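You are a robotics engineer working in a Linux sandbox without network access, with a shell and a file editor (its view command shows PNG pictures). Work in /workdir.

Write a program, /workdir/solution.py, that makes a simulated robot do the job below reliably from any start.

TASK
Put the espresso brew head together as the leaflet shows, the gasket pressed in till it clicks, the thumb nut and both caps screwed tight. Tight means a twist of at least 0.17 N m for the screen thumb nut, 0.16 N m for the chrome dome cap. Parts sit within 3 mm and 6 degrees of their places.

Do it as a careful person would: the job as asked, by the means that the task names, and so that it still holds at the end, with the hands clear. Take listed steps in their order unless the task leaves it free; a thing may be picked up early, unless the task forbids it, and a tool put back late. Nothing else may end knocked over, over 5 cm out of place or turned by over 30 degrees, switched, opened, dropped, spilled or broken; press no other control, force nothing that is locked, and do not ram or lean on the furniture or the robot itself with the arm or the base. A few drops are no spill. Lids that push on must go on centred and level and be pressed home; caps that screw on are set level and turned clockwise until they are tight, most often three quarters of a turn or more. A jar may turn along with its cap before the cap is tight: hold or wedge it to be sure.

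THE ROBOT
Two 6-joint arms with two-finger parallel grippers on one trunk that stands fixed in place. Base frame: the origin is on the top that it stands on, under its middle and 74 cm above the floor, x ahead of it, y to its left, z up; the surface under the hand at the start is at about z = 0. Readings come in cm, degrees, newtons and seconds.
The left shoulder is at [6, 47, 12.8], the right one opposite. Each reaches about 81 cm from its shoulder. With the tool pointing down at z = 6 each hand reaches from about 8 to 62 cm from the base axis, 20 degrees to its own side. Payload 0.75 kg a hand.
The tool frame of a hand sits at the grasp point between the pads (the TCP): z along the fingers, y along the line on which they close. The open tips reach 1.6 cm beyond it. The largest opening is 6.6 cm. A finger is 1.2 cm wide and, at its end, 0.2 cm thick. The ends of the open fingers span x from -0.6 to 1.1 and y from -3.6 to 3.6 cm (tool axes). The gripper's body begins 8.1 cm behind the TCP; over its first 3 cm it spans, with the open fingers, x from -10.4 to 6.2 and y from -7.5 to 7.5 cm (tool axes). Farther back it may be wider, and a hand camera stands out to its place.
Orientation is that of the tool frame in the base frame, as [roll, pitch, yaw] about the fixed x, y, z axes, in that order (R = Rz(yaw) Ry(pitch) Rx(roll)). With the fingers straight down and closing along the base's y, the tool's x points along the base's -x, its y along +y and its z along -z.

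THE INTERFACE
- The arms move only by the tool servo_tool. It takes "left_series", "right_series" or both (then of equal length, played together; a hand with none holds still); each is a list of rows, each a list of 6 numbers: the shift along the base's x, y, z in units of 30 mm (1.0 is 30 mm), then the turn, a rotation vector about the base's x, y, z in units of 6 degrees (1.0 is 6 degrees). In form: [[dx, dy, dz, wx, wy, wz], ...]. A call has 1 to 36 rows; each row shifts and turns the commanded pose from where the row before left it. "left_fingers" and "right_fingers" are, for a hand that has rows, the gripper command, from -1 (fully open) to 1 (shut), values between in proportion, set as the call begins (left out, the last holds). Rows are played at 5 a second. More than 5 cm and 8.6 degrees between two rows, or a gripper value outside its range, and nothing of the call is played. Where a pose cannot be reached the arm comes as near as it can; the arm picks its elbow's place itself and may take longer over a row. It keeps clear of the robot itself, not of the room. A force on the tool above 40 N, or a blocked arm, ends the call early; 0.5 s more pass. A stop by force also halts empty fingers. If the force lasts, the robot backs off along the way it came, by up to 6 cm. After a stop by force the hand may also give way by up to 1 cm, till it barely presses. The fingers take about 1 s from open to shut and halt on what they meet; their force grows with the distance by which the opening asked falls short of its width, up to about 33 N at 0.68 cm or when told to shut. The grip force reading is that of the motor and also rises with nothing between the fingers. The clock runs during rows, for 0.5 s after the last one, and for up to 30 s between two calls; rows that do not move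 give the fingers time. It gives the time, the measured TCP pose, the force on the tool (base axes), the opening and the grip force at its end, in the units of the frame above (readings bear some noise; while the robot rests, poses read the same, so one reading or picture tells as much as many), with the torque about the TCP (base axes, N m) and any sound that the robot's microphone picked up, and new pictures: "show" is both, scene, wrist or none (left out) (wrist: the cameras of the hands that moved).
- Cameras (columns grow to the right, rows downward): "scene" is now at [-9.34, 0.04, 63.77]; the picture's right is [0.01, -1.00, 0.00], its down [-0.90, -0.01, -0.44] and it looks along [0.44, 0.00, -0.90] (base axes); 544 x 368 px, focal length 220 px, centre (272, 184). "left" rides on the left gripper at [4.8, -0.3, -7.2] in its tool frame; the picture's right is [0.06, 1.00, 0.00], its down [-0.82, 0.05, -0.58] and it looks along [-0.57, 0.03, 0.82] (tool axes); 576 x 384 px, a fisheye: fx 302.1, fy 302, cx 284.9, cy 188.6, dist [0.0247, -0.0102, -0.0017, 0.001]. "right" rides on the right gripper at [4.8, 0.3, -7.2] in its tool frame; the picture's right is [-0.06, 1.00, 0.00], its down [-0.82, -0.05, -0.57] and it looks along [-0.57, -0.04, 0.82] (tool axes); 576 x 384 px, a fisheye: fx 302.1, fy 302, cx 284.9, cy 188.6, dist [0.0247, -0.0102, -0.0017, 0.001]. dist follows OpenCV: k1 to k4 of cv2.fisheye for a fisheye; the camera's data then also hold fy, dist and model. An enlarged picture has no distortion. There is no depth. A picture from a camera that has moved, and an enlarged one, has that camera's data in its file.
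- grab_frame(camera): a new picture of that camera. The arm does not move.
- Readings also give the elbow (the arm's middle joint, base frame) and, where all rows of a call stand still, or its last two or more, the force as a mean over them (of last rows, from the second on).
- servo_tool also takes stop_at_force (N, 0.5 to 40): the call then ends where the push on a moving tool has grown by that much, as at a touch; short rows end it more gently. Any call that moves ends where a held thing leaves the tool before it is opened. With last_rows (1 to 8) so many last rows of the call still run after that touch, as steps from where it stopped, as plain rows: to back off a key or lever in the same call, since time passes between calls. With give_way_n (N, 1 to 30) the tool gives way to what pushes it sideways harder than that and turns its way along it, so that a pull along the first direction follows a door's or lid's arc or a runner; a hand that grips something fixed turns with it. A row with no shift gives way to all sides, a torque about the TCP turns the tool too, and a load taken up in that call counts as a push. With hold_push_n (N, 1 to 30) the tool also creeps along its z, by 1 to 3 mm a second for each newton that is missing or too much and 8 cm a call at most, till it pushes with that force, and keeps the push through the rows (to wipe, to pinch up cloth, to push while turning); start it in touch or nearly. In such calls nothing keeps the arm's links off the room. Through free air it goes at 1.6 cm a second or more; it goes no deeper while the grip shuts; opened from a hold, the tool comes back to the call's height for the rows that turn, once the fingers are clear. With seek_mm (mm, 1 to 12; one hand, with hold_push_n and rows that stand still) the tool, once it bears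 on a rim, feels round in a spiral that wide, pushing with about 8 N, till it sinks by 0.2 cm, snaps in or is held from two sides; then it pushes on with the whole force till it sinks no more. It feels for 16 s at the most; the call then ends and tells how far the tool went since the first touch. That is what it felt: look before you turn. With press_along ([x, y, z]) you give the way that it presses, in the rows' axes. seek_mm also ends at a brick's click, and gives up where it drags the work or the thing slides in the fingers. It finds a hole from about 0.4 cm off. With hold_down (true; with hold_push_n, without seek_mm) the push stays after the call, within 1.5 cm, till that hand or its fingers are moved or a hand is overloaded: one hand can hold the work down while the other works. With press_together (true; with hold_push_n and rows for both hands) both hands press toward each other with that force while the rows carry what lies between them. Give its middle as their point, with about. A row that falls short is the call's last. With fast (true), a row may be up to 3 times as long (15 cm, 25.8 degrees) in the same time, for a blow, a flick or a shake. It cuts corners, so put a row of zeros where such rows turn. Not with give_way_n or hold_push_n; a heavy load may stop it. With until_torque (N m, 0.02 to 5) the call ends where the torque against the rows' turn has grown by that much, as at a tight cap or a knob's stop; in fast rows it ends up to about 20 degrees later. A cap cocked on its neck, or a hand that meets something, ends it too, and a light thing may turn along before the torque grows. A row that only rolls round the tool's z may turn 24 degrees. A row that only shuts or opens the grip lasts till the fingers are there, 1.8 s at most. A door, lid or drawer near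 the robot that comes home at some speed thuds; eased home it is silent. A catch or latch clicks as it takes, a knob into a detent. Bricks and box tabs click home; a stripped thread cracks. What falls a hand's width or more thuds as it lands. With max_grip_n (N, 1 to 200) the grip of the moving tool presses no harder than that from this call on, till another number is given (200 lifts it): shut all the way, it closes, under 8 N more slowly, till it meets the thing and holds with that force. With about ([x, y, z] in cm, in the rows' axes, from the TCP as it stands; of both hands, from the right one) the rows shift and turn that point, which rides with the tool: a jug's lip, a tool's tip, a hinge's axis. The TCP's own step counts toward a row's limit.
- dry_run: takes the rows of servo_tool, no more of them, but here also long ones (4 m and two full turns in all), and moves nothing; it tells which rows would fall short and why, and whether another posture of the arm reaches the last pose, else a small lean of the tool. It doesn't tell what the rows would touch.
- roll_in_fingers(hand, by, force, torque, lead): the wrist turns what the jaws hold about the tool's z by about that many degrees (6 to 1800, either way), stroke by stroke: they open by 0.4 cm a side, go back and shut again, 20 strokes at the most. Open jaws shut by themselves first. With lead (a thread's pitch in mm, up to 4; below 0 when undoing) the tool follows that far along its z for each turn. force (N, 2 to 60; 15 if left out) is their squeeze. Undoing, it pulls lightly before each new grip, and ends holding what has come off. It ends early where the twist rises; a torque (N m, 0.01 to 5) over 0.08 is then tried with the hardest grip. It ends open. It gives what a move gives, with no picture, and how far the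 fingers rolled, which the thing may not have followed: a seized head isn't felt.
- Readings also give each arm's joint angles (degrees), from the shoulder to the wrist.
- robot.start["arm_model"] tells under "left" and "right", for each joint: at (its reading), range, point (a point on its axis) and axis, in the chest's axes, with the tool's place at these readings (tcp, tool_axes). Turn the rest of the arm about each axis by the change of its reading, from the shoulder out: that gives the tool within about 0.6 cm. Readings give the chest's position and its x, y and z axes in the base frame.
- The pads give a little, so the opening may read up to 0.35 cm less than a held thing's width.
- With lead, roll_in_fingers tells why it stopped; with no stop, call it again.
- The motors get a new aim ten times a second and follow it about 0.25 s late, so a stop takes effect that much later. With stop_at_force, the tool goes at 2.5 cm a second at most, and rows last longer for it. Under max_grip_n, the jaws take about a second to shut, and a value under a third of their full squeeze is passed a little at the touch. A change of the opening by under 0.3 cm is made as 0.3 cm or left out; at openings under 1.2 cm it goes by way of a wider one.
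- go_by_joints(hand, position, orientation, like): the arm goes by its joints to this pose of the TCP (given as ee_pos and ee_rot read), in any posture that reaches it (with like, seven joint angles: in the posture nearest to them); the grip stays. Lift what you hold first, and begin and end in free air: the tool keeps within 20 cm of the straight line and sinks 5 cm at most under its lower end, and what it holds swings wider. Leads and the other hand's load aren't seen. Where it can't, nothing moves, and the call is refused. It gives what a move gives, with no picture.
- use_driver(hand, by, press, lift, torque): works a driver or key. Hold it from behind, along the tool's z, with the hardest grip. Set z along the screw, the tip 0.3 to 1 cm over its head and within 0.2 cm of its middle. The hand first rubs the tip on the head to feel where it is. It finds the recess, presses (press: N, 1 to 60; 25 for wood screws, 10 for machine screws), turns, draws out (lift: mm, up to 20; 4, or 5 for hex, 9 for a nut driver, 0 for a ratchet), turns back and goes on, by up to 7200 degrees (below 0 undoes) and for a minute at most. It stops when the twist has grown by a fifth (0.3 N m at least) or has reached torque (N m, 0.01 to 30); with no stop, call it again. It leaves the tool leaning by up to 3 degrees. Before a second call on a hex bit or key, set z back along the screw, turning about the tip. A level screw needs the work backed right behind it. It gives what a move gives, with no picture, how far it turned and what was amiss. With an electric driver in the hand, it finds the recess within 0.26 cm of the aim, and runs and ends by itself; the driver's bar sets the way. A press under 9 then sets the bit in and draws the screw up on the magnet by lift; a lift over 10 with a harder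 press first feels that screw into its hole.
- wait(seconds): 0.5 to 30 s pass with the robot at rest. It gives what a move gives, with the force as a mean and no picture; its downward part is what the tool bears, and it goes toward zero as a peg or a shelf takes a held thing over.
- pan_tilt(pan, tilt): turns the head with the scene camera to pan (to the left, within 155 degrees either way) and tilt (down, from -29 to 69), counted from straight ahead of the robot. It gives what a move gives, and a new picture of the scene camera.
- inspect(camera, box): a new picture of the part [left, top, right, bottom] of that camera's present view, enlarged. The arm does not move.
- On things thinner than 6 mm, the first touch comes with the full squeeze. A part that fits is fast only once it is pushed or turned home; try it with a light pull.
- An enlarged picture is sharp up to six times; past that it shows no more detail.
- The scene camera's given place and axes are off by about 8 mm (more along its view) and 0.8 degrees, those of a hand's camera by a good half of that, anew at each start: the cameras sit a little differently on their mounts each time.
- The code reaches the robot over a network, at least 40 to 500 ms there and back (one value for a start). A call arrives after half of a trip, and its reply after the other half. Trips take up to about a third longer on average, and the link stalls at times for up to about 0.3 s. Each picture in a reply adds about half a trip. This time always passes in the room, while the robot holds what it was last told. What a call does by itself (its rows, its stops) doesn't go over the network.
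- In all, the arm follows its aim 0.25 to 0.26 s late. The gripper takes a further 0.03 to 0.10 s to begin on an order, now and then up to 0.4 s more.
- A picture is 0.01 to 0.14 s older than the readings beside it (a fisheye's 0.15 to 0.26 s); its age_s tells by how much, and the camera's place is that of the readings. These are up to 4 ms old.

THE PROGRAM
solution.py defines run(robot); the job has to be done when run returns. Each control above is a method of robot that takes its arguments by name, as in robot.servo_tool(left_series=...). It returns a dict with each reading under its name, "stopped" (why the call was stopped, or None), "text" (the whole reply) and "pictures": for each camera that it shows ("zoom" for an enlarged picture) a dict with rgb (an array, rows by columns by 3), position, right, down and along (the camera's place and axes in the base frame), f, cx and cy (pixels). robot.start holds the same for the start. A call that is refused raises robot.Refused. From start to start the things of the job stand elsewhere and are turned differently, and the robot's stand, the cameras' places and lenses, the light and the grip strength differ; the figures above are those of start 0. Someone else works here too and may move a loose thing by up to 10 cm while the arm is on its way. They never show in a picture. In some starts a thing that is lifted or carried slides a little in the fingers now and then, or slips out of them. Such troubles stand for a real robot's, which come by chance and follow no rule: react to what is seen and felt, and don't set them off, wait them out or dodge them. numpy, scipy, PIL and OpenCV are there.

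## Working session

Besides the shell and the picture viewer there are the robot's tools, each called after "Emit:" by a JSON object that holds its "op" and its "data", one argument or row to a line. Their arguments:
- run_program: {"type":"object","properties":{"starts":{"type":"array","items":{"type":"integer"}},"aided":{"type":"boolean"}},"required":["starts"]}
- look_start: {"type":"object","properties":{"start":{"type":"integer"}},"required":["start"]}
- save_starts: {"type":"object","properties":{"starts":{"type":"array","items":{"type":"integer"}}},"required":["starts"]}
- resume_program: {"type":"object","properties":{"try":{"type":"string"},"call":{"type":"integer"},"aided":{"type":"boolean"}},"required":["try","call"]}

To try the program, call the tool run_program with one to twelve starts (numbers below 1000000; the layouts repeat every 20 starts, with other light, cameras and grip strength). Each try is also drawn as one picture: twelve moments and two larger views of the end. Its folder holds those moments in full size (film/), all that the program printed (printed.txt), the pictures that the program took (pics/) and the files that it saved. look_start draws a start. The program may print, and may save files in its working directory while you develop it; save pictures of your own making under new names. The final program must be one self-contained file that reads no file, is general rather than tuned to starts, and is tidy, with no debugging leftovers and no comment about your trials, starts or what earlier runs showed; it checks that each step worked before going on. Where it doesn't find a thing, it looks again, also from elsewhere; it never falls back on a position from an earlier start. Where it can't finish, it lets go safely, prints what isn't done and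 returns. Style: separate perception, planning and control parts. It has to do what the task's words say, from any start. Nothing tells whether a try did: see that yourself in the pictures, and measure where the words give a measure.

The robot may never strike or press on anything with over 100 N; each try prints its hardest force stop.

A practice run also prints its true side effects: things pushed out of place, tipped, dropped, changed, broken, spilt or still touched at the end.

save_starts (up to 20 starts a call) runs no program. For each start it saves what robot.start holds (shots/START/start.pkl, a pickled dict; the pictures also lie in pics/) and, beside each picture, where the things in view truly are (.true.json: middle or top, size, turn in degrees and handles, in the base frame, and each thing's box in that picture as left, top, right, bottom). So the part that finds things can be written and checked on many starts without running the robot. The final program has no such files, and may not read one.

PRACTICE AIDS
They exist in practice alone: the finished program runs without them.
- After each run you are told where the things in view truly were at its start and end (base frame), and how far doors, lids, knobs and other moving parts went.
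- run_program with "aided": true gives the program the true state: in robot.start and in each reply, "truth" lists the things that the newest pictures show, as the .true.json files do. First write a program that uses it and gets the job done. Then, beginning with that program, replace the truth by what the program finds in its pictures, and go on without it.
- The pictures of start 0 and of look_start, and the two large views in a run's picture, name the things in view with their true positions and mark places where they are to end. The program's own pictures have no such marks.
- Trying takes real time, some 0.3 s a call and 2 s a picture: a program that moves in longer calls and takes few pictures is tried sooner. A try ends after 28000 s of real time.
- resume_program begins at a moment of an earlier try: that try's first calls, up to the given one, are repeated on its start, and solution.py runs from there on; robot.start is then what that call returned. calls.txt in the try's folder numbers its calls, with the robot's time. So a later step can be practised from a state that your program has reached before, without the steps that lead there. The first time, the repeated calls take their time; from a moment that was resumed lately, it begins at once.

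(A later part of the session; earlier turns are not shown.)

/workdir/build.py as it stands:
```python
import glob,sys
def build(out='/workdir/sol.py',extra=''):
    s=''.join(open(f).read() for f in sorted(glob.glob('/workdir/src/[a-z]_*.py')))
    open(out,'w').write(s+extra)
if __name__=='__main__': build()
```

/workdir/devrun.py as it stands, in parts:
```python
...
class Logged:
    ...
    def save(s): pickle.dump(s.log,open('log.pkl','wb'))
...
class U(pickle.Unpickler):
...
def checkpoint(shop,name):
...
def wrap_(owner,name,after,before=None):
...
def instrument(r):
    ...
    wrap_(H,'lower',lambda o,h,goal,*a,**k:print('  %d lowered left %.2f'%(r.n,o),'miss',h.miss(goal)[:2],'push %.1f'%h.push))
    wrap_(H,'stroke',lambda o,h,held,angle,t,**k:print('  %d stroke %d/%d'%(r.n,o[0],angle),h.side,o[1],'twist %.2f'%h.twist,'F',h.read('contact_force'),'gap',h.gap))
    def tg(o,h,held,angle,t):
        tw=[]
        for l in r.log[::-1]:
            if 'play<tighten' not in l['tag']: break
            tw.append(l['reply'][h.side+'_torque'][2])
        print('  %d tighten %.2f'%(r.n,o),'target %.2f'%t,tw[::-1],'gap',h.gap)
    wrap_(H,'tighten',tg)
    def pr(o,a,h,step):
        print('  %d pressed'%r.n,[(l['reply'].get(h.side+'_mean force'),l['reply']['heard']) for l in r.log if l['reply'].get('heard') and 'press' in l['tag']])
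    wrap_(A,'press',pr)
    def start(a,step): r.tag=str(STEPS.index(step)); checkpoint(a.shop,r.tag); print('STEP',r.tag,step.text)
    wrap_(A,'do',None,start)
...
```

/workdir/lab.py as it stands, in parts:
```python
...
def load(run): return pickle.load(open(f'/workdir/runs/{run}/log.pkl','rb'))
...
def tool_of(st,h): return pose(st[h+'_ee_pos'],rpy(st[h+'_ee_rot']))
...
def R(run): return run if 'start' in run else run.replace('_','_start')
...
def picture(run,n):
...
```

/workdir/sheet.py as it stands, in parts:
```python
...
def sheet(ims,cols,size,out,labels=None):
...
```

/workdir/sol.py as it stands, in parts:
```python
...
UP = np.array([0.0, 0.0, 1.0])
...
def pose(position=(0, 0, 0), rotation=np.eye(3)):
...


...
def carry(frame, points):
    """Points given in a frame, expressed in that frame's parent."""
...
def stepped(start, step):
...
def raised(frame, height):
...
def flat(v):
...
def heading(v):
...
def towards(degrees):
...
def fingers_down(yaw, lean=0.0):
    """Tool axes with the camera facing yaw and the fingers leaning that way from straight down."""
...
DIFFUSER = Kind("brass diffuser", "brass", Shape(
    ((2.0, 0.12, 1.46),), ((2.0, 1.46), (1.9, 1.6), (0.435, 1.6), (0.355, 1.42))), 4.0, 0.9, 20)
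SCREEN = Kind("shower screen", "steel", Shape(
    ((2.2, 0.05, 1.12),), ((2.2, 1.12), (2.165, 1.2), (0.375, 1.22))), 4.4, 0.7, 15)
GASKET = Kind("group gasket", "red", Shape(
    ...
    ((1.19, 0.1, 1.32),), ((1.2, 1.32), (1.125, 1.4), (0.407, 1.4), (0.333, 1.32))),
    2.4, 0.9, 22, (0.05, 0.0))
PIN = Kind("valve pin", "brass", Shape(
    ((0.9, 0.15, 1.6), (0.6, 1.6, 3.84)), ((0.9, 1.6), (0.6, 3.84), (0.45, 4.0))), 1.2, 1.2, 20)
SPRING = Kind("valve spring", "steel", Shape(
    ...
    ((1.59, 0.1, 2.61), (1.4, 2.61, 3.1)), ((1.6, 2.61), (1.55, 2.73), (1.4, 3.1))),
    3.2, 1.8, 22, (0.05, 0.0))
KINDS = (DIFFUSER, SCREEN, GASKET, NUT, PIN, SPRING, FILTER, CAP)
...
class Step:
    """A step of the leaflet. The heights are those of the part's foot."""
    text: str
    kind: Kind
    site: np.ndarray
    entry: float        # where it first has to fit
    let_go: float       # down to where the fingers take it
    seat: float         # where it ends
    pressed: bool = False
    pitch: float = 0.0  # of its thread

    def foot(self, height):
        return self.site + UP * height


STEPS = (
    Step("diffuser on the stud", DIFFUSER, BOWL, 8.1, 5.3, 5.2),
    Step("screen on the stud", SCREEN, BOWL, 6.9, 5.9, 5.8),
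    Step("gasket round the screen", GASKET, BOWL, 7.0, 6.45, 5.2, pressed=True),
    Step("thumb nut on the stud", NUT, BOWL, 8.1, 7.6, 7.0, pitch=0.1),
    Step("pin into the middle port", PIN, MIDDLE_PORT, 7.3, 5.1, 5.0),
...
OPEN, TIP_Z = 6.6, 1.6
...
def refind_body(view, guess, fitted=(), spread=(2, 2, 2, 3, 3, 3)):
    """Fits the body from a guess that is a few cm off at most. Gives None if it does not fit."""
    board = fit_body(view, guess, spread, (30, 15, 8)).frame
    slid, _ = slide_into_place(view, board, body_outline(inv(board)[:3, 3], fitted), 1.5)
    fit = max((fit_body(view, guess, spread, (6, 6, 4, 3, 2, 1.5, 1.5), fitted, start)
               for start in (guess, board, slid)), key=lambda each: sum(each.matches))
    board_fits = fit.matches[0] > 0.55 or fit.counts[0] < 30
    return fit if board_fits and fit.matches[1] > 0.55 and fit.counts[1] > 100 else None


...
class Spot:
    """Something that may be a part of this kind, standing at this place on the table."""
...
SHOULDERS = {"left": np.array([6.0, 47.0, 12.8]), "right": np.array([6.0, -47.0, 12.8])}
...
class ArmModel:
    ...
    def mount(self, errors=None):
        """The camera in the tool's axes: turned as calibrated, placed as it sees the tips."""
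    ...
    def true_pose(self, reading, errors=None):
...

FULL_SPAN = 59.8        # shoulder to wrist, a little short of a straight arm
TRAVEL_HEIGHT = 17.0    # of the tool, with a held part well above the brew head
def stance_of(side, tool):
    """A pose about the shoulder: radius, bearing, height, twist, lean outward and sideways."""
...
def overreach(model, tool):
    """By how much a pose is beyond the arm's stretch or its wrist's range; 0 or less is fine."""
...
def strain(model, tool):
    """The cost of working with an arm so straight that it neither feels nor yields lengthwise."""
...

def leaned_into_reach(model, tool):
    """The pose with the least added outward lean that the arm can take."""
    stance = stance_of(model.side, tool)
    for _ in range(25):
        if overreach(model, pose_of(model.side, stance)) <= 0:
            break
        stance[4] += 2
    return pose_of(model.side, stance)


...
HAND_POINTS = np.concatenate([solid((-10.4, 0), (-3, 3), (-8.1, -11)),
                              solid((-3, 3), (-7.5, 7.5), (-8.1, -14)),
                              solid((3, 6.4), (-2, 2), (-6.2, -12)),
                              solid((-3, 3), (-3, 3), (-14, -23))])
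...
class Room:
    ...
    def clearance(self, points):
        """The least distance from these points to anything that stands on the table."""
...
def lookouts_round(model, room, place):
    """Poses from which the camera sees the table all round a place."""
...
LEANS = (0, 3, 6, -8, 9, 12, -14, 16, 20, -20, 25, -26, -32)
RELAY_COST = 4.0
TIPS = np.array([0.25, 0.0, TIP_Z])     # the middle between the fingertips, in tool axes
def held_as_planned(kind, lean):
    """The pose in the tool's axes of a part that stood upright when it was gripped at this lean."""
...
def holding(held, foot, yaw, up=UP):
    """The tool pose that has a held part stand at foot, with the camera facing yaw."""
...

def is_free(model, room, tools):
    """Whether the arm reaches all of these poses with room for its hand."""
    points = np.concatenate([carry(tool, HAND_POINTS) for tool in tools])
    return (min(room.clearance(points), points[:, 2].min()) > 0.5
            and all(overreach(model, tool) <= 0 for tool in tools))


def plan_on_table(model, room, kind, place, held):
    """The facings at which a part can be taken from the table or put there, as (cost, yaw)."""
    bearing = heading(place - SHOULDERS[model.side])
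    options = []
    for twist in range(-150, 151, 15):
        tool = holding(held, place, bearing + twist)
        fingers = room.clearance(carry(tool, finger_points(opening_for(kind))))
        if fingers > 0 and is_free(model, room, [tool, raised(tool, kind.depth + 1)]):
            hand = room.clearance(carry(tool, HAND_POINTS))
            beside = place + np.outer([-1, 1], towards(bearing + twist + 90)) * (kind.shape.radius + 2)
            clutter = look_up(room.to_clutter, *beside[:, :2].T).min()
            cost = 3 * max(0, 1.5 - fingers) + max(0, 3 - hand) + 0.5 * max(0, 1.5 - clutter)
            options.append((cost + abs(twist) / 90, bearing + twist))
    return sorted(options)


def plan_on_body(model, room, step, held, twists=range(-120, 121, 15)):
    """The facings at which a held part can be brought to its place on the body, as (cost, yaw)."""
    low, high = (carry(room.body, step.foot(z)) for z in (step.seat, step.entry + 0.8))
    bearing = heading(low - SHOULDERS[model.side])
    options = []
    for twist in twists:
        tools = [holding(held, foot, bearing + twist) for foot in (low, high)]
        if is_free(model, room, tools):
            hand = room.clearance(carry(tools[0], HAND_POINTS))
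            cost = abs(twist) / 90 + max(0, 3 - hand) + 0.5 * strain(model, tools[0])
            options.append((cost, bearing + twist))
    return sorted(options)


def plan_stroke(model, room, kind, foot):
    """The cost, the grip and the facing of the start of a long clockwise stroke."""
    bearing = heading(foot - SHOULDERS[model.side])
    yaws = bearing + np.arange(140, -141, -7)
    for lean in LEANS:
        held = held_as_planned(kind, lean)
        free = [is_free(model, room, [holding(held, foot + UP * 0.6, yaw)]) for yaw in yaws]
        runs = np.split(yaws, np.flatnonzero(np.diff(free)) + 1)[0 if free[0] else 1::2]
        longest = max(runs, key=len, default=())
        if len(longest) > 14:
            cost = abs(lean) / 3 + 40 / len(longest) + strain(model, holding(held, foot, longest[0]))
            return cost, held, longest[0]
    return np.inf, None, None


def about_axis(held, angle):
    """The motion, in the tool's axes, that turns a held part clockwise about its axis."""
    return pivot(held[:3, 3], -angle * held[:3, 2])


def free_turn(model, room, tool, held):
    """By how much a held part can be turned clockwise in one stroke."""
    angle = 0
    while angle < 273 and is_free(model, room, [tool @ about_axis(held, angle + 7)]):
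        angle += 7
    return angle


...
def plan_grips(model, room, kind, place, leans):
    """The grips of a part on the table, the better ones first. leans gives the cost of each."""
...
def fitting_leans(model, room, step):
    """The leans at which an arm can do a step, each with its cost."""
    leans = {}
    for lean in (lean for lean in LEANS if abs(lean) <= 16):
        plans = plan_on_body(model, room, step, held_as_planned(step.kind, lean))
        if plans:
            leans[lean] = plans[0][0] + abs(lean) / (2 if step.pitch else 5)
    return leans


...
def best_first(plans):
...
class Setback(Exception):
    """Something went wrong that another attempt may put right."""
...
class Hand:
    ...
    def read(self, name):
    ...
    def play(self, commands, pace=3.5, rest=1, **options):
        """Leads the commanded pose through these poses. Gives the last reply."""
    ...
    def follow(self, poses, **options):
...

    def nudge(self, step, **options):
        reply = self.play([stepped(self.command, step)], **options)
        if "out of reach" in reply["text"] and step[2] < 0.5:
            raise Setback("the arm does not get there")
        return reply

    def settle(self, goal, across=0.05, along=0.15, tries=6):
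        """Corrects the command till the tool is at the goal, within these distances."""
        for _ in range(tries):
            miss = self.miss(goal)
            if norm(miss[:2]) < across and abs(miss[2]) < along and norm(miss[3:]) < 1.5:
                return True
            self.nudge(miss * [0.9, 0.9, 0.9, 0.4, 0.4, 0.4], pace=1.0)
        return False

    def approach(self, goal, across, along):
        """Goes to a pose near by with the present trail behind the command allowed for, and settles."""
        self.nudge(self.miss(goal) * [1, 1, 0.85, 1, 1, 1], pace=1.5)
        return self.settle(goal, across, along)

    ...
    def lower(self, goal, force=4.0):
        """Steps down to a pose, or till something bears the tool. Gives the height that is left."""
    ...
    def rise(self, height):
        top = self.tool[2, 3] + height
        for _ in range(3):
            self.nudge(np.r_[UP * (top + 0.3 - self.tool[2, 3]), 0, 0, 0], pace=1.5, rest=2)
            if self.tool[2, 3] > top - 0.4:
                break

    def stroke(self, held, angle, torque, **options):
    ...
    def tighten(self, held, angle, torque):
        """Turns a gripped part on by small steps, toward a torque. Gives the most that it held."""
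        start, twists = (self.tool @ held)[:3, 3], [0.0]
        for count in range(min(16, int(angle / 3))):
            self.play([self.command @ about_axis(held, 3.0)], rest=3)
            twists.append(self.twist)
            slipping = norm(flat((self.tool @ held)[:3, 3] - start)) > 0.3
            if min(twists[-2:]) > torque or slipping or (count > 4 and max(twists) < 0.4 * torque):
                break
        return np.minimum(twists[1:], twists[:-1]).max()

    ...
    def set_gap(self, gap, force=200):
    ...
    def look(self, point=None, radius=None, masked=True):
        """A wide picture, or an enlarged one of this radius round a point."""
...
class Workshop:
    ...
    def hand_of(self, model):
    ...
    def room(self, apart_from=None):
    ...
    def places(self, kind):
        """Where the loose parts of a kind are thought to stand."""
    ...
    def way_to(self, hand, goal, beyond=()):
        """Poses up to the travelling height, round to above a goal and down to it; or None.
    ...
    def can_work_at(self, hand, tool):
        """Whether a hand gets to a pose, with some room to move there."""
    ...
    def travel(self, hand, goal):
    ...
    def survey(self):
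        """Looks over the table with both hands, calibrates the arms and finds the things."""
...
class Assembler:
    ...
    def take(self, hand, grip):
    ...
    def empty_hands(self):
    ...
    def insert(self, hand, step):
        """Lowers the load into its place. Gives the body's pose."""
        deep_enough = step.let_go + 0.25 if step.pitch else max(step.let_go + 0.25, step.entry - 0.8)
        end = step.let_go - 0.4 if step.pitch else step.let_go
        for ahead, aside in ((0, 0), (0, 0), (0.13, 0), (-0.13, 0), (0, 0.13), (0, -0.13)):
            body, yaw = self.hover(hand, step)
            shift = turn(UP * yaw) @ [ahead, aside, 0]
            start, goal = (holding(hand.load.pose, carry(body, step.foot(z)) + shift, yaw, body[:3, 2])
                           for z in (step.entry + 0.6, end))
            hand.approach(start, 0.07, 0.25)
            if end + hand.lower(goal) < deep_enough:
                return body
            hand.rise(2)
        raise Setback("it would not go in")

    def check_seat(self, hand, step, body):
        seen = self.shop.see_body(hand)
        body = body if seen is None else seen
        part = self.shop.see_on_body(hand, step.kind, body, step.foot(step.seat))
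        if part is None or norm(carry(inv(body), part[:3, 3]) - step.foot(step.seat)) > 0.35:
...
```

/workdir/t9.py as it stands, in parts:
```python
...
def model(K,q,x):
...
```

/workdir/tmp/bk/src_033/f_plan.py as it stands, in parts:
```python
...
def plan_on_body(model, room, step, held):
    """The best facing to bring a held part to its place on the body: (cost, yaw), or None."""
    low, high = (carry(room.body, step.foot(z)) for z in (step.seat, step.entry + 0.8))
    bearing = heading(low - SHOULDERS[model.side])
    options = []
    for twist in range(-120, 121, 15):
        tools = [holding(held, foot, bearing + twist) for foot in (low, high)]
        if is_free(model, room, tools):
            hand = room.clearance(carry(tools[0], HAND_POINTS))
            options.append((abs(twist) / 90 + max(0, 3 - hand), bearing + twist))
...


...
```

Emit:
{"op": "resume_program", "data": {
  "try": "033_start0",
  "call": 93,
  "aided": true
}}

```text
start 0: the program ran to its end; ended at 428 s after 179 calls; force stops 0; side effects: brew screen is still touched; picture: runs/034_start0/film.png
truly, at the start (base frame, cm): brew head body middle [20.9, 5.8, 4.1], turned -103.0 degrees; brass diffuser middle [26.0, 27.3, 0.8], turned -55.0 degrees; shower screen middle [1.2, 27.9, 0.6], turned -77.0 degrees; brass valve pin middle [32.6, -4.3, 2.0], turned 72.0 degrees; valve spring middle [36.5, -27.5, 1.2], turned 90.0 degrees; blue jet filter middle [23.2, -25.7, 2.0], turned 155.0 degrees; group gasket middle [35.5, 37.5, 0.8], turned -24.0 degrees; screen thumb nut middle [7.7, 6.9, 0.7], turned 90.0 degrees; chrome dome cap middle [30.9, -24.3, 1.7], turned -39.0 degrees; chrome dome cap middle [11.4, -16.0, 1.7], turned 17.0 degrees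; leaflet middle [51.6, 5.0, 13.3], turned -101.0 degrees
truly, at the end (base frame, cm): brew head body middle [20.9, 5.8, 4.1], turned -103.0 degrees; brass diffuser middle [22.2, 11.2, 6.0], turned -91.0 degrees; shower screen middle [21.9, 11.5, 10.8], turned -52.0 degrees; brass valve pin middle [32.6, -4.3, 2.0], turned 72.0 degrees; valve spring middle [36.5, -27.5, 1.2], turned 90.0 degrees; blue jet filter middle [23.2, -25.7, 2.0], turned 155.0 degrees; group gasket middle [35.5, 37.5, 0.8], turned -24.0 degrees; screen thumb nut middle [7.7, 6.9, 0.7], turned 90.0 degrees; chrome dome cap middle [30.9, -24.3, 1.7], turned -39.0 degrees; chrome dome cap middle [11.4, -16.0, 1.7], turned 17.0 degrees; leaflet middle [51.6, 5.0, 13.3], turned -101.0 degrees
                                                                                                                                                                                                                                                                                                                                                                                                                                                                                                                                                                                                                                                                                                                                                                                                                                                                                                                                                                                                                                                                                                                                                                                                                                                                                                                                                                                                                                                                                                                                                                                                                                                                                    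                                                                                                                                                                                                                                                                                                                                                                                                                                                                                                                                                                                                                                                                                                                                                                                                                                                                                      
calls 272 pics 33 cpu 12
```

```bash
cd /workdir; grep -v "^ *$" runs/034_start0/printed.txt | grep -v " body " | cut -c1-230 | tail -n +8 | head -70
```

```text
  112 load 0.74 gap 4.39 top [0.22 0.01 0.75] axis [-0.1  0.7] foot [22.24 10.9  10.7 ] T[22.2, 11.0] z[10.7, 12.0] tilt1
  119 lowered left 1.00 miss [-0.04  0.02] push 4.0
   !! call 120 play<do ['the left tool went since the first touch: [0.02, 0.04, -1.26]', 'stopped in row 2 (left hand): it sank and bears again, or is held from two sides; the commanded pose is now the measured one']
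SEEK (0, 0) dt 4.5 foot [0.07 0.06 5.64] stopped in row 2 (left hand): it sank and bears again, or is held from two sides; the commanded pose is now the measured one
   TRUE T[22.2, 11.2] z[5.8, 7.0] tilt0 T[20.9, 5.8] z[0.0, 8.1] tilt0 yaw-103.0
  125 load 0.84 gap 4.37 top [0.21 0.01 0.64] axis [-2.8  1.2] foot [22.11 11.15  9.92] T[22.1, 11.3] z[9.8, 11.4] tilt3
  135 lowered left 1.11 miss [ 0.05 -0.07] push 2.8
   !! call 136 play<do ['the left tool went since the first touch: [0.03, 0.04, -1.28]', 'stopped in row 2 (left hand): it sank and bears again, or is held from two sides; the commanded pose is now the measured one']
SEEK (0.1, 0) dt 6.2 foot [0.02 0.02 5.73] stopped in row 2 (left hand): it sank and bears again, or is held from two sides; the commanded pose is now the measured one
   TRUE T[22.2, 11.1] z[5.8, 7.0] tilt0 T[20.9, 5.8] z[0.0, 8.1] tilt0 yaw-103.0
  141 load 0.77 gap 4.37 top [0.21 0.01 0.61] axis [-5.4  1.2] foot [22.16 11.17  9.91] T[22.1, 11.3] z[9.8, 11.3] tilt3
  154 lowered left -0.03 miss [-0.04 -0.  ] push 1.7
   TRUE T[22.2, 11.2] z[5.7, 7.3] tilt4 T[20.9, 5.8] z[0.0, 8.1] tilt0 yaw-103.0
  159 load 0.65 gap 4.37 top [0.08 0.03 0.64] axis [-9.8  2.2] foot [22.07 11.12  9.71] T[22.0, 11.2] z[9.5, 11.3] tilt6
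  172 lowered left 1.08 miss [-0.06  0.15] push 4.7
   !! call 173 play<do ['the left tool went since the first touch: [0.61, -0.37, -0.32]']
SEEK (0, 0.1) dt 16.9 foot [0.82 0.5  6.66] None
   TRUE T[22.9, 10.5] z[6.2, 8.9] tilt16 T[20.9, 5.8] z[0.0, 8.1] tilt0 yaw-103.0
  178 load 0.28 gap 4.37 top [0.25 0.08 0.73] axis [-11.5   0.6] foot [21.28 11.03  9.54] T[21.2, 10.9] z[9.1, 12.1] tilt19
  190 lowered left 0.64 miss [-0.04  0.11] push 4.5
   !! call 191 play<do ['the left tool went since the first touch: [0.18, -0.34, -0.79]', 'stopped in row 2 (left hand): it sank and bears again, or is held from two sides; the commanded pose is now the measured one']
SEEK (0, -0.1) dt 14.4 foot [ 0.57 -0.09  5.77] stopped in row 2 (left hand): it sank and bears again, or is held from two sides; the commanded pose is now the measured one
   TRUE T[22.4, 10.3] z[4.8, 9.3] tilt39 T[20.9, 5.8] z[0.0, 8.1] tilt0 yaw-103.0
  196 load 0.11 gap 4.34 top [ 0.54 -0.3   0.94] axis [-12.5  -2.1] foot [21.67 11.27  9.59] T[22.1, 11.0] z[8.9, 13.4] tilt39
  212 lowered left 0.20 miss [-0.06  0.06] push 10.5
   TRUE T[22.8, 10.5] z[5.5, 9.7] tilt37 T[20.9, 5.8] z[0.0, 8.1] tilt0 yaw-103.0
  217 load 0.21 gap 4.34 top [ 0.43 -0.53  0.85] axis [-13.3  -2.1] foot [21.97 10.84 10.07] T[22.6, 10.8] z[9.5, 13.4] tilt32
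  228 lowered left 0.34 miss [-0.1   0.11] push 8.7
   !! call 229 play<do ['the left tool went since the first touch: [-0.31, -0.27, -0.63]', 'stopped in row 2 (left hand): it sank and bears again, or is held from two sides; the commanded pose is now the measured one']
SEEK (0, -0.25) dt 12.1 foot [ 0.34 -0.58  5.6 ] stopped in row 2 (left hand): it sank and bears again, or is held from two sides; the commanded pose is now the measured one
   TRUE T[22.5, 10.4] z[4.9, 9.3] tilt39 T[20.9, 5.8] z[0.0, 8.1] tilt0 yaw-103.0
  234 load 0.19 gap 4.34 top [ 0.66 -0.23  1.06] axis [-13.6  -1.3] foot [22.25 11.5   9.52] T[22.7, 11.1] z[9.0, 13.5] tilt41
  249 lowered left -0.11 miss [0.05 0.04] push 1.8
   TRUE T[22.6, 10.6] z[5.3, 9.7] tilt39 T[20.9, 5.8] z[0.0, 8.1] tilt0 yaw-103.0
  254 load 0.18 gap 4.34 top [ 0.36 -0.44  0.8 ] axis [-13.1  -0.6] foot [21.86 10.81 10.12] T[22.4, 10.7] z[9.7, 13.3] tilt30
  268 lowered left 0.45 miss [-0.07  0.02] push 6.4
   !! call 269 play<do ['the left tool went since the first touch: [-0.82, 0.05, -0.26]']
SEEK (-0.2, 0.15) dt 8.5 foot [-0.47 -0.51  6.09] None
   TRUE T[22.1, 11.2] z[6.6, 8.5] tilt9 T[20.9, 5.8] z[0.0, 8.1] tilt0 yaw-103.0
CRASH Traceback (most recent call last):
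  File "/workdir/devrun.py", line 116, in main
    for s in STEPS[step:stop]: a.do(s)
                               ~~~~^^^
  File "/workdir/devrun.py", line 68, in g
    try: out=f(*a,**k)
             ~^^^^^^^^
  File "/workdir/sol.py", line 1597, in do
  File "/workdir/x2.py", line 21, in insert
    raise Trouble('end')
sol.Trouble: end
calls 272 pics 33 cpu 12
```

```bash
cd /workdir; python3 sheet.py calibrate 4 400 033_start15; cp tmp/a.png tmp/a1.png; python3 sheet.py survey 4 400 033_start15 >/dev/null; python3 - <<'E'
from lab import *
L=[l for l in load(R('033_15')) if l['name']=='inspect']
ims=[picture('033_15',l['n'])['rgb'] for l in L[8:16]]
sheet(ims,4,480,'tmp/a.png',[l['n'] for l in L[8:16]])
E
```

```text
8
```

View /workdir/tmp/a.png

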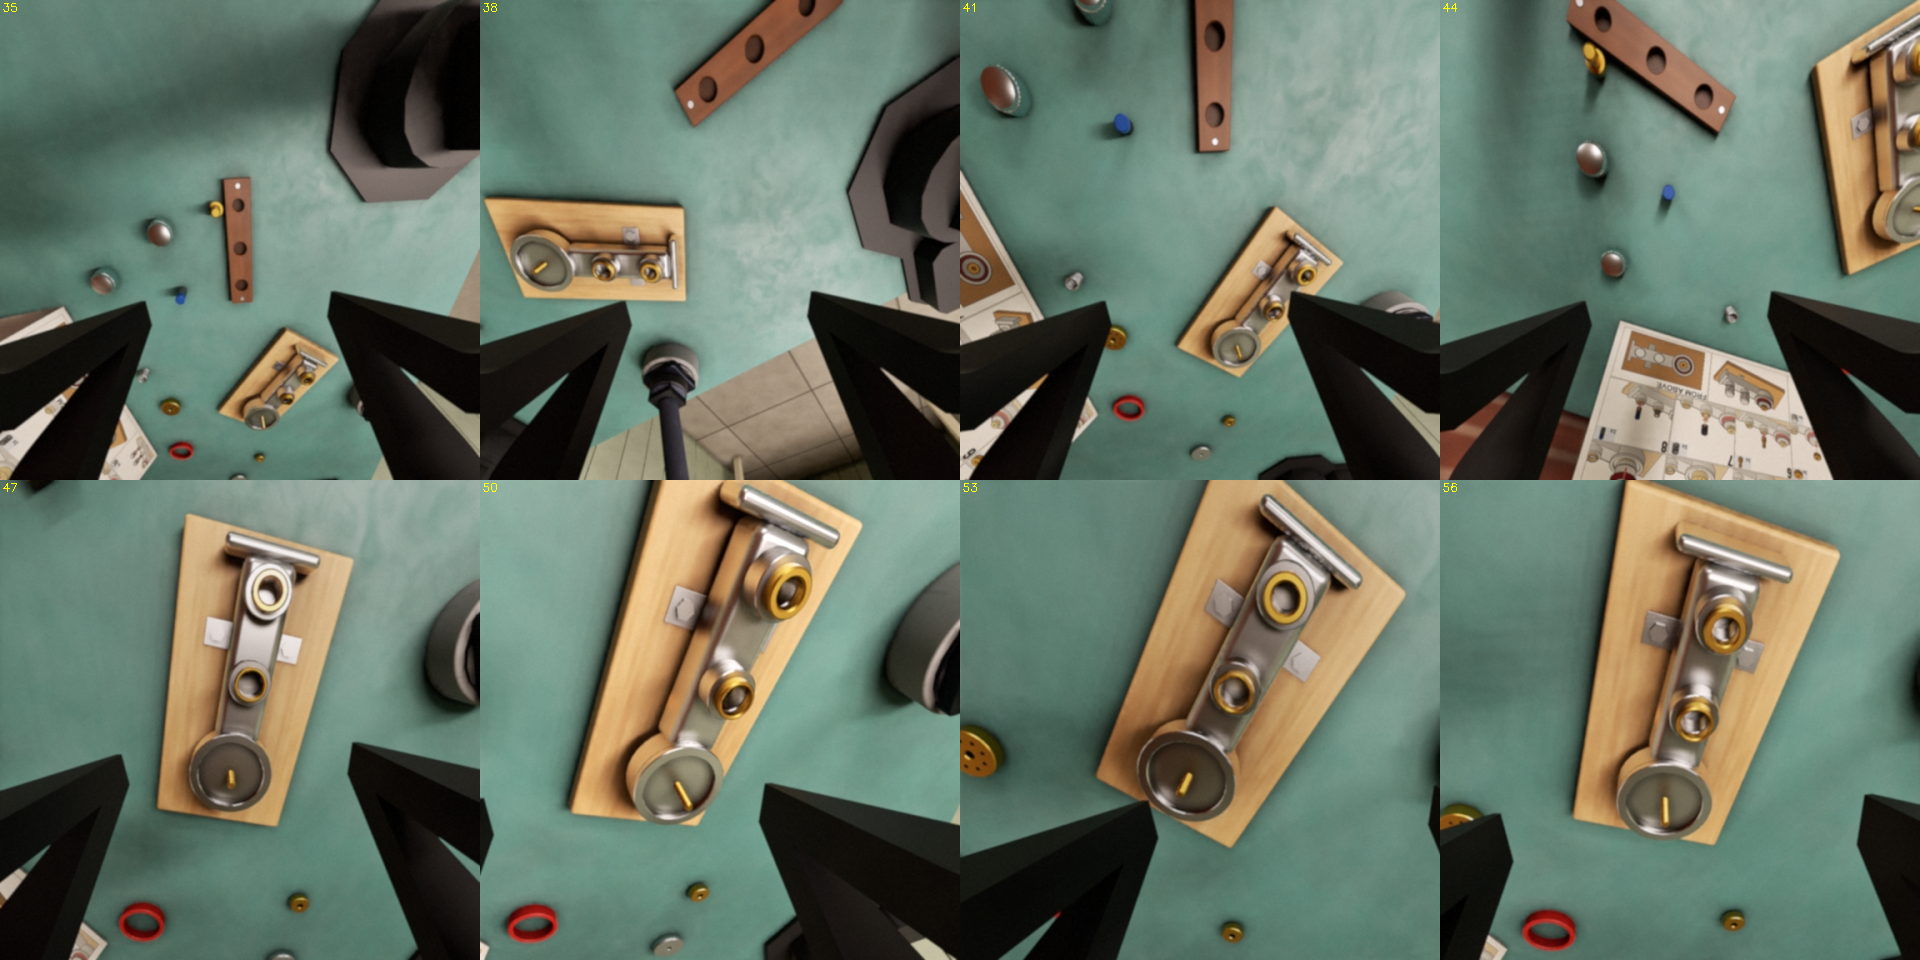

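```bash
cd /workdir; python3 tr.py 033_5 538 552 | cut -c1-190; python3 - <<'E'
from lab import *
for l in load(R('033_5')):
    if l['n'] in (533,535,536,544,545,547,548,550):
        t=tool_of(l['state'],'right'); print(l['n'],'span %.1f'%norm(carry(t,-20*UP)-SHOULDERS['right']),l['state']['right_joint angles'],np.round(stance_of('right',t),1))
E
```

```text
538 nudge<approach<reg r [-0.  -0.1 -3.3 -1.6 -1.1  1.1] [42.51, -1.81, 9.26] [178   6 -79] F [ 5.1  4.8 -0.2] T -0.03 g 4.94 0.0  
539 nudge<settle<appro r [-0.1  0.3  0.6  0.4 -0.4  0.1] [42.3, -1.51, 10.2] [179   6 -78] F [ 1.9  1.4 -0.9] T 0.0 g 4.94 0.1  
540 nudge<settle<appro r [ 0.1  0.  -0.3  0.3 -0.1 -0.1] [42.42, -1.42, 10.13] [179   6 -79] F [3.1 4.4 0.5] T -0.01 g 4.94 0.0  
541 nudge<settle<appro r [-0.  -0.1 -0.2  0.1 -0.  -0.1] [42.44, -1.36, 9.85] [179   6 -79] F [4.9 6.  0.9] T 0.01 g 4.94 0.1  
542 nudge<settle<appro r [-0.  -0.1  0.1  0.1 -0.1 -0.1] [42.22, -1.51, 9.42] [178   6 -79] F [6.6 8.8 1.2] T 0.0 g 4.94 0.0  
543 nudge<settle<appro r [ 0.2  0.   0.4  0.2 -0.2 -0.1] [42.34, -1.48, 9.8] [179   7 -79] F [5.7 8.4 1. ] T 0.04 g 4.94 0.1  
544 set_gap<regrip<scr r [0. 0. 0. 0. 0. 0.] [42.4, -1.57, 9.85] [179   7 -79] F [ 0.   0.9 -2.6] T -0.02 g 3.12 32.7  
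545 stroke<screw<do<ru r [  -0.1    0.1   -0.     4.4    2.9 -104.9] [42.07, -1.4, 9.79] [178   8 177] F [-2.6 -3.4 -3.7] T 0.1 g 3.12 32.9  
546 set_gap<let_go<reg r [0. 0. 0. 0. 0. 0.] [42.1, -1.42, 9.79] [178   8 177] F [-1.3 -1.6 -1. ] T 0.01 g 5.02 0.0  
547 nudge<rise<let_go< r [0.  0.  3.1 0.  0.  0. ] [42.23, -1.36, 13.82] [177   8 176] F [-5.1 -7.2 -1.8] T -0.03 g 5.02 0.0  
548 follow<regrip<scre r [  0.3  -0.   -0.   -0.4  -0.3 104.1] [42.51, -1.59, 13.87] [178   8 -80] F [-1.9 -1.7  0. ] T -0.12 g 5.02 0.0  
549 inspect 7 look<see_on_body<regrip<screw<do<run
550 nudge<approach<reg r [-0.1  0.1 -3.4 -1.6 -1.4  1.4] [42.86, -1.37, 10.5] [178   7 -79] F [-0.8 -0.3 -1.8] T 0.01 g 5.02 0.1  
551 dry_run 7 would_clear<way_to<travel<park<run
552 follow<travel<park r [-17.1 -44.4  17.4   0.1   8.3 -99.9] [25.94, -45.49, 29.67] [-179    0 -178] F [2.1 0.3 1.7] T 0.05 g 5.02 0.1  
533 span 58.9 [53.5, 48.4, 0.0, 38.4, -5.1, 88.1, 56.0] [ 58.1  51.7  10.1 -54.3   5.3  -5. ]
535 span 59.8 [53.3, 49.1, 0.0, 29.3, -5.1, 95.6, 56.1] [ 58.1  51.5  14.2 -55.1   6.1  -5. ]
536 span 60.6 [48.8, 57.2, 0.0, 14.2, 7.7, 104.4, -49.3] [58.3 51.4 13.8 48.9  4.4  7.3]
544 span 59.5 [49.3, 51.4, 0.0, 33.1, 5.8, 92.1, -51.6] [58.2 51.3  9.8 50.   3.5  5.8]
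545 span 58.6 [53.7, 47.4, 0.0, 41.1, -5.9, 85.7, 56.8] [ 58.1  51.7   9.8 -54.6   6.   -5.7]
547 span 59.6 [53.5, 48.3, 0.0, 31.6, -5.8, 93.3, 56.9] [ 58.3  51.6  13.8 -55.6   6.9  -5.6]
548 span 60.6 [48.6, 57.8, 0.0, 13.1, 8.0, 105.3, -49.1] [58.3 51.2 13.9 48.7  4.1  7.6]
550 span 60.4 [48.8, 57.9, 0.0, 19.2, 6.7, 100.5, -50.7] [58.7 51.1 10.5 49.8  2.5  6.5]
```

```bash
cd /workdir; cat > ed.py <<'E'
def sub(f,a,b):
    f=[x for x in __import__('glob').glob('/workdir/src/*.py') if x.split('/')[-1].startswith(f+'_')][0] if len(f)==1 else f
    s=open(f).read(); assert s.count(a)==1,(f,a,s.count(a)); open(f,'w').write(s.replace(a,b))
def between(f,a,b,new):
    f=[x for x in __import__('glob').glob('/workdir/src/*.py') if x.split('/')[-1].startswith(f+'_')][0] if len(f)==1 else f
    s=open(f).read(); assert s.count(a)==1,(f,a,s.count(a)); i=s.index(a); j=s.index(b,i) if b else len(s); open(f,'w').write(s[:i]+new+s[j:])
E
python3 - <<'E'
from ed import *
sub('f','FULL_SPAN = 59.8 ','FULL_SPAN = 59.3 ')
between('f','def is_free','def plan_on_table','''def is_free(model, room, tools, spare=0.0):
    """Whether the arm reaches all of these poses, with some to spare, and has room for its hand."""
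    if any(overreach(model, tool) > -spare for tool in tools):
        return False
    points = np.concatenate([carry(tool, HAND_POINTS) for tool in tools])
    return min(room.clearance(points), points[:, 2].min()) > 0.5


''')
sub('f','def plan_on_body(model, room, step, held, twists=range(-120, 121, 15)):','def plan_on_body(model, room, step, held, spare=0.0):')
sub('f','''    for twist in twists:
        tools = [holding(held, foot, bearing + twist) for foot in (low, high)]
        if is_free(model, room, tools):''','''    for twist in range(-120, 121, 15):
        tools = [holding(held, foot, bearing + twist) for foot in (low, high)]
        if is_free(model, room, tools, spare):''')
sub('f','held_as_planned(step.kind, lean))\n        if plans','held_as_planned(step.kind, lean), spare=0.7)\n        if plans')
between('f','    for lean in LEANS:\n        held = held_as_planned(kind, lean)\n        free','def about_axis','''    best = (np.inf, None, None)
    for lean in (lean for lean in LEANS if abs(lean) / 6 + 1 < best[0]):
        held = held_as_planned(kind, lean)
        free = [is_free(model, room, [holding(held, foot + UP * 0.6, yaw)], spare=1.0) for yaw in yaws]
        runs = np.split(yaws, np.flatnonzero(np.diff(free)) + 1)[0 if free[0] else 1::2]
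        longest = max(runs, key=len, default=())
        if len(longest) > 10:
            cost = abs(lean) / 6 + 50 / len(longest) + strain(model, holding(held, foot, longest[0])) / 2
            best = min(best, (cost, held, longest[0]), key=lambda plan: plan[0])
    return best


''')
sub('f','angle + 7)]):','angle + 7)], spare=0.3):')
sub('f','RELAY_COST = 4.0','RELAY_COST = 5.0')
sub('f','if abs(lean) <= 16)','if abs(lean) <= 20)')
between('g','    def nudge','    def approach','''    def nudge(self, step, **options):
        return self.play([stepped(self.command, step)], **options)

    def settle(self, goal, across, along):
        """Corrects the command till the tool is at the goal, within these distances if it can."""
        for _ in range(7):
            miss = self.miss(goal)
            if norm(miss[:2]) < across and abs(miss[2]) < along and norm(miss[3:]) < 1.5:
                return
            self.nudge(miss * [0.9, 0.9, 0.9, 0.4, 0.4, 0.4], pace=1.0)
        if norm(self.miss(goal)[:3]) > 0.4 + along:
            raise Setback("the arm does not get there")

''')
sub('g','        return self.settle(goal, across, along)','        self.settle(goal, across, along)')
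sub('g','''            self.nudge(np.r_[UP * (top + 0.3 - self.tool[2, 3]), 0, 0, 0], pace=1.5, rest=2)
            if self.tool[2, 3] > top - 0.4:
                break
''','''            goal = raised(self.model.true_pose(self.command), top + 0.1 - self.tool[2, 3])
            self.follow([leaned_into_reach(self.model, goal, 1.0)], pace=1.5, rest=2)
            if self.tool[2, 3] > top - 0.6:
                break

    def seek(self):
        """Feels round for a hole under the load and pushes the load into it."""
        self.play([], rest=2, hold_push_n=4, seek_mm=3)
        self.command = self.reading
''')
sub('f','''def leaned_into_reach(model, tool):''','''def leaned_into_reach(model, tool, slack=0.0):''')
sub('f','stance)) <= 0:','stance)) <= slack:')
sub('g','''            if min(twists[-2:]) > torque or slipping or (count > 4 and max(twists) < 0.4 * torque):
                break
        return np.minimum(twists[1:], twists[:-1]).max()''','''            # A single reading counts for less than two in a row.
            most = max(most, min(twists[-2:]), twists[-1] - 0.06)
            if most > torque or slipping or (count > 4 and max(twists) < 0.4 * torque):
                break
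        return most''')
sub('g','''start, twists = (self.tool @ held)[:3, 3], [0.0]''','''start, twists, most = (self.tool @ held)[:3, 3], [0.0], 0.0''')
sub('b','4.0, 0.9, 20)','4.0, 0.9, 25)'); sub('b','4.4, 0.7, 15)','4.4, 0.7, 25)')
sub('b','2.4, 0.9, 22','2.4, 0.9, 25'); sub('b','1.2, 1.2, 20)','1.2, 1.2, 25)'); sub('b','3.2, 1.8, 22','3.2, 1.8, 25')
sub('b','''    pressed: bool = False
''','''    close_fit: bool = False
    pressed: bool = False
''')
sub('b','8.1, 5.3, 5.2)','8.1, 5.3, 5.2, close_fit=True)'); sub('b','6.9, 5.9, 5.8)','6.9, 5.9, 5.8, close_fit=True)')
sub('i','''            if end + hand.lower(goal) < deep_enough:
                return body
            hand.rise(2)
''','''            hand.lower(goal)
            if step.close_fit and end - hand.miss(goal)[2] > deep_enough:
                hand.seek()
            if end - hand.miss(goal)[2] < deep_enough:
                return body
            hand.rise(2)
            if step.close_fit:
                break
''')
sub('d','''    board_fits = fit.matches[0] > 0.55 or fit.counts[0] < 30
    return fit if board_fits and fit.matches[1] > 0.55 and fit.counts[1] > 100 else None''','''    (board, head), counts = fit.matches, fit.counts
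    good = head > 0.72 or (head > 0.5 and board > 0.8) or (head > 0.6 and (board > 0.55 or counts[0] < 30))
    return fit if good and counts[1] > 100 else None''')
sub('devrun.py',"    wrap_(H,'tighten',tg)\n","    wrap_(H,'tighten',tg)\n    wrap_(H,'seek',lambda o,h:print('  %d SEEK'%r.n,(h.tool@h.load.pose)[:3,3]))\n")
E
python3 build.py; python3 -c "import sol"
cat > x3.py <<'E'
"""drop experiment: collects pictures of dropped parts"""
import devrun,sol,pickle,traceback
from sol import *
KEY={'brass diffuser':'diffuser','shower screen':'shower','group gasket':'gasket','thumb nut':'nut','valve pin':'pin','valve spring':'spring','jet filter':'filter','dome cap':'cap'}
def main(robot):
    r=devrun.Logged(robot); devrun.instrument(r)
    rng=np.random.default_rng(int(abs(robot.start['left_ee_pos'][0]*1000)))
    out=[]
    try:
        shop=Workshop(r); shop.survey(); a=Assembler(shop)
        for step in STEPS:
          try:
            kind=step.kind
            before=[t for t in r.grab_frame(camera='scene').get('truth',[]) if KEY[kind.name] in t['name']]
            grips=best_first(plan_grips(m,shop.room(p),kind,p,dict.fromkeys(LEANS,0)) for p in shop.places(kind) for m in shop.models)
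            grip=next(filter(a.is_promising,grips),None)
            if grip is None: continue
            hand=shop.hand_of(grip.model); a.take(hand,grip); shop.loose.remove(kind)
            goal=leaned_into_reach(hand.model,holding(hand.load.pose,carry(shop.body,step.foot(10.6)),heading(shop.body[:3,3]-SHOULDERS[hand.side])))
            way=shop.way_to(hand,goal); k=max(1,int(len(way)*rng.uniform(0.0,0.8)))
            hand.follow(way[:k],rest=0); hand.load=None
            hand.follow(way[k:k+4],rest=3,**{hand.side+'_fingers':-1.0}); at=hand.tool[:3,3]
            r.wait(seconds=3)
            T=[]
            n0=r.n
            for tool in lookouts_round(hand.model,shop.room(),at):
                shop.travel(hand,tool); hand.look(); T+=[t for t in r.log[-1]['reply'].get('truth',[]) if KEY[kind.name] in t['name']]
            T+=[t for t in r.grab_frame(camera='scene').get('truth',[]) if KEY[kind.name] in t['name']]
            T=[t for t in T if all(norm(np.array(t['centre'])-b['centre'])>0.5 for b in before)]
            if not T: print('DROP',kind.name,at,'unseen'); continue
            t=T[-1]; c=np.array(t['centre']); loc=carry(inv(shop.body),c)
            print('DROP',kind.name,at,'went %.0f'%norm(flat(c-at)),t['centre'],'tilt',t['tilt'],'yaw',t['yaw'],t['size'],t['foot_top_z'],'body',loc[:2].round(1))
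            h=min(shop.hands,key=lambda h:abs(norm(flat(c-SHOULDERS[h.side]))-38)); bearing=heading(c-SHOULDERS[h.side]); views=[]
            for tw,z in((0,8),(100,8),(-100,12)):
                tool=leaned_into_reach(h.model,pose(flat(c)+UP*(z+c[2])-1.5*towards(bearing+tw),fingers_down(bearing+tw)))
                if not is_free(h.model,shop.room(),[tool]) or not shop.can_work_at(h,tool): continue
                shop.travel(h,tool); h.set_gap(OPEN); h.look(c,4.5); views.append((r.n,h.side,h.camera,h.model.mount()))
            out.append(dict(kind=kind.name,truth=t,views=views,wide=n0,at=at,body=shop.body))
            shop.table.spots.append(Spot(kind,flat(c),1.0,25.0))
          except (Setback,robot.Refused) as e: print('skip',e); a.empty_hands()
        devrun.checkpoint(shop,'end')
    except Exception: print('CRASH',traceback.format_exc())
    r.save(); pickle.dump(out,open('drops.pkl','wb')); print(' '*2600)
E
cat > solution.py <<'E'
import sys; sys.path.insert(0,'/workdir')
import x3
def run(robot): x3.main(robot)
E
```

```text
(no output)
```

Emit:
{"op": "run_program", "data": {
  "starts": [2,6,7,8,12,13],
  "aided": true
}}

```text
start 2: the program ran to its end; ended at 606 s after 437 calls; force stops 0; side effects: brew cap0 was dropped, not set down; brew cap1 was dropped, not set down; brew diffuser was dropped, not set down; picture: runs/035_start2/film.png
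truly, at the start (base frame, cm): brew head body middle [29.2, -5.3, 4.1], turned -132.0 degrees; brass diffuser middle [9.8, 10.2, 0.8], turned 113.0 degrees; shower screen middle [27.1, 21.5, 0.6], turned -47.0 degrees; brass valve pin middle [20.7, -41.0, 2.0], turned -132.0 degrees; valve spring middle [13.1, -25.6, 1.2], turned -179.0 degrees; blue jet filter middle [13.4, -18.4, 2.0], turned 157.0 degrees; group gasket middle [34.4, 32.2, 0.8], turned 67.0 degrees; screen thumb nut middle [15.4, 21.2, 0.7], turned 10.0 degrees; chrome dome cap middle [30.0, -26.9, 1.7], turned 52.0 degrees; chrome dome cap middle [8.1, -31.3, 1.7], turned 15.0 degrees; leaflet middle [59.0, -5.9, 13.3], turned -97.0 degrees
truly, at the end (base frame, cm):

start 6: the program ran to its end; ended at 573 s after 374 calls; force stops 0; side effects: none; picture: runs/035_start6/film.png
truly, at the start (base frame, cm): brew head body middle [31.7, -7.0, 4.1], turned -163.0 degrees; brass diffuser middle [15.1, 15.0, 0.8], turned 171.0 degrees; shower screen middle [42.8, 29.3, 0.6], turned 96.0 degrees; brass valve pin middle [17.8, -40.6, 2.0], turned -107.0 degrees; valve spring middle [13.8, -25.6, 1.2], turned 176.0 degrees; blue jet filter middle [23.2, -41.3, 2.0], turned -85.0 degrees; group gasket middle [29.2, 9.6, 0.8], turned -57.0 degrees; screen thumb nut middle [32.3, 21.7, 0.7], turned 98.0 degrees; chrome dome cap middle [37.8, -32.9, 1.7], turned 132.0 degrees; chrome dome cap middle [10.0, -2.4, 1.7], turned -20.0 degrees; leaflet middle [58.7, -11.2, 13.3], turned -87.0 degrees
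truly, at the end (base frame, cm): brew head body middle [31.7, -7.0, 4.1], turned -163.0 degrees; brass diffuser middle [14.9, 21.6, 0.8], turned 172.0 degrees; shower screen middle [51.5, 21.5, 0.6], turned 85.0 degrees; brass valve pin middle [9.4, -27.3, 0.8], turned -140.0 degrees; valve spring middle [4.1, -22.2, 0.8], turned -113.0 degrees; blue jet filter middle [19.4, -42.3, 0.7], turned -76.0 degrees; group gasket middle [30.1, 10.4, 0.8], turned -58.0 degrees; screen thumb nut middle [39.4, 3.6, 1.1], turned -55.0 degrees; chrome dome cap middle [26.0, -34.3, 2.2], turned 123.0 degrees; chrome dome cap middle [10.0, -2.4, 1.7], turned -20.0 degrees; leaflet middle [58.7, -11.2, 13.3], turned -87.0 degrees

start 7: the program ran to its end; ended at 549 s after 331 calls; force stops 0; side effects: brew diffuser was dropped, not set down; brew cap0 was dropped, not set down; brew valve was dropped, not set down; brew cap1 was dropped, not set down; picture: runs/035_start7/film.png
truly, at the start (base frame, cm): brew head body middle [33.6, -6.9, 4.1], turned 96.0 degrees; brass diffuser middle [15.1, 22.7, 0.8], turned 6.0 degrees; shower screen middle [36.0, 42.9, 0.6], turned 163.0 degrees; brass valve pin middle [15.1, -20.5, 2.0], turned -22.0 degrees; valve spring middle [32.1, -23.3, 1.2], turned -82.0 degrees; blue jet filter middle [16.9, -9.3, 2.0], turned -18.0 degrees; group gasket middle [33.7, 34.6, 0.8], turned -45.0 degrees; screen thumb nut middle [28.8, 20.5, 0.7], turned 131.0 degrees; chrome dome cap middle [15.9, -32.4, 1.7], turned -94.0 degrees; chrome dome cap middle [17.8, 3.4, 1.7], turned -34.0 degrees; leaflet middle [60.5, 10.3, 13.3], turned -90.0 degrees
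truly, at the end (base frame, cm):

start 8: the program ran to its end; ended at 439 s after 308 calls; force stops 0; side effects: brew diffuser was dropped, not set down; brew cap0 was dropped, not set down; brew cap1 was dropped, not set down; picture: runs/035_start8/film.png
truly, at the start (base frame, cm): brew head body middle [36.7, -13.2, 4.1], turned 86.0 degrees; brass diffuser middle [20.0, 9.8, 0.8], turned 34.0 degrees; shower screen middle [41.8, 25.0, 0.6], turned 131.0 degrees; brass valve pin middle [27.2, -40.7, 2.0], turned -176.0 degrees; valve spring middle [19.1, -12.2, 1.2], turned -105.0 degrees; blue jet filter middle [27.7, -29.2, 2.0], turned 49.0 degrees; group gasket middle [35.0, 11.0, 0.8], turned 164.0 degrees; screen thumb nut middle [10.2, 10.7, 0.7], turned 29.0 degrees; chrome dome cap middle [21.7, -5.4, 1.7], turned -129.0 degrees; chrome dome cap middle [28.9, -46.5, 1.7], turned 1.0 degrees; leaflet middle [57.6, -15.6, 13.3], turned -85.0 degrees
truly, at the end (base frame, cm):

start 12: the program ran to its end; ended at 587 s after 345 calls; force stops 0; side effects: brew valve was dropped, not set down; brew diffuser was dropped, not set down; brew cap1 was dropped, not set down; brew cap0 was dropped, not set down; picture: runs/035_start12/film.png
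truly, at the start (base frame, cm): brew head body middle [22.2, 2.1, 4.1], turned 47.0 degrees; brass diffuser middle [30.8, 22.1, 0.8], turned 86.0 degrees; shower screen middle [34.0, 32.1, 0.6], turned 54.0 degrees; brass valve pin middle [41.3, -7.7, 2.0], turned -166.0 degrees; valve spring middle [11.7, -32.2, 1.2], turned 6.0 degrees; blue jet filter middle [15.6, -15.0, 2.0], turned 109.0 degrees; group gasket middle [7.8, 25.6, 0.8], turned -73.0 degrees; screen thumb nut middle [42.3, 3.1, 0.7], turned 24.0 degrees; chrome dome cap middle [32.8, -31.5, 1.7], turned -135.0 degrees; chrome dome cap middle [38.3, -17.3, 1.7], turned 66.0 degrees; leaflet middle [58.2, -4.6, 13.3], turned -81.0 degrees
truly, at the end (base frame, cm):

start 13: the program ran to its end; ended at 566 s after 361 calls; force stops 0; side effects: none; picture: runs/035_start13/film.png
truly, at the start (base frame, cm): brew head body middle [27.2, -17.6, 4.1], turned -174.0 degrees; brass diffuser middle [22.0, 5.7, 0.8], turned 26.0 degrees; shower screen middle [35.0, -5.1, 0.6], turned 19.0 degrees; brass valve pin middle [27.1, -44.0, 2.0], turned 141.0 degrees; valve spring middle [1.1, -27.6, 1.2], turned 56.0 degrees; blue jet filter middle [30.7, -29.9, 2.0], turned -179.0 degrees; group gasket middle [25.7, 21.0, 0.8], turned -123.0 degrees; screen thumb nut middle [6.2, 23.5, 0.7], turned 28.0 degrees; chrome dome cap middle [18.8, -0.6, 1.7], turned -20.0 degrees; chrome dome cap middle [25.0, -34.2, 1.7], turned -65.0 degrees; leaflet middle [54.3, -14.4, 13.3], turned -95.0 degrees
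truly, at the end (base frame, cm): brew head body middle [27.2, -17.6, 4.1], turned -174.0 degrees; brass diffuser middle [26.9, 1.3, 1.9], turned -23.0 degrees; shower screen middle [30.5, -9.1, 1.6], turned 8.0 degrees; brass valve pin middle [24.0, -40.6, 0.8], turned 36.0 degrees; valve spring middle [1.1, -27.6, 1.2], turned 56.0 degrees; blue jet filter middle [21.9, -30.0, 0.7], turned 174.0 degrees; group gasket middle [32.8, 9.4, 0.8], turned -136.0 degrees; screen thumb nut middle [6.0, 23.6, 0.7], turned 19.0 degrees; chrome dome cap middle [18.8, -0.6, 1.7], turned -20.0 degrees; chrome dome cap middle [26.9, -33.7, 1.6], turned 7.0 degrees; leaflet middle [54.3, -14.4, 13.3], turned -95.0 degrees
```

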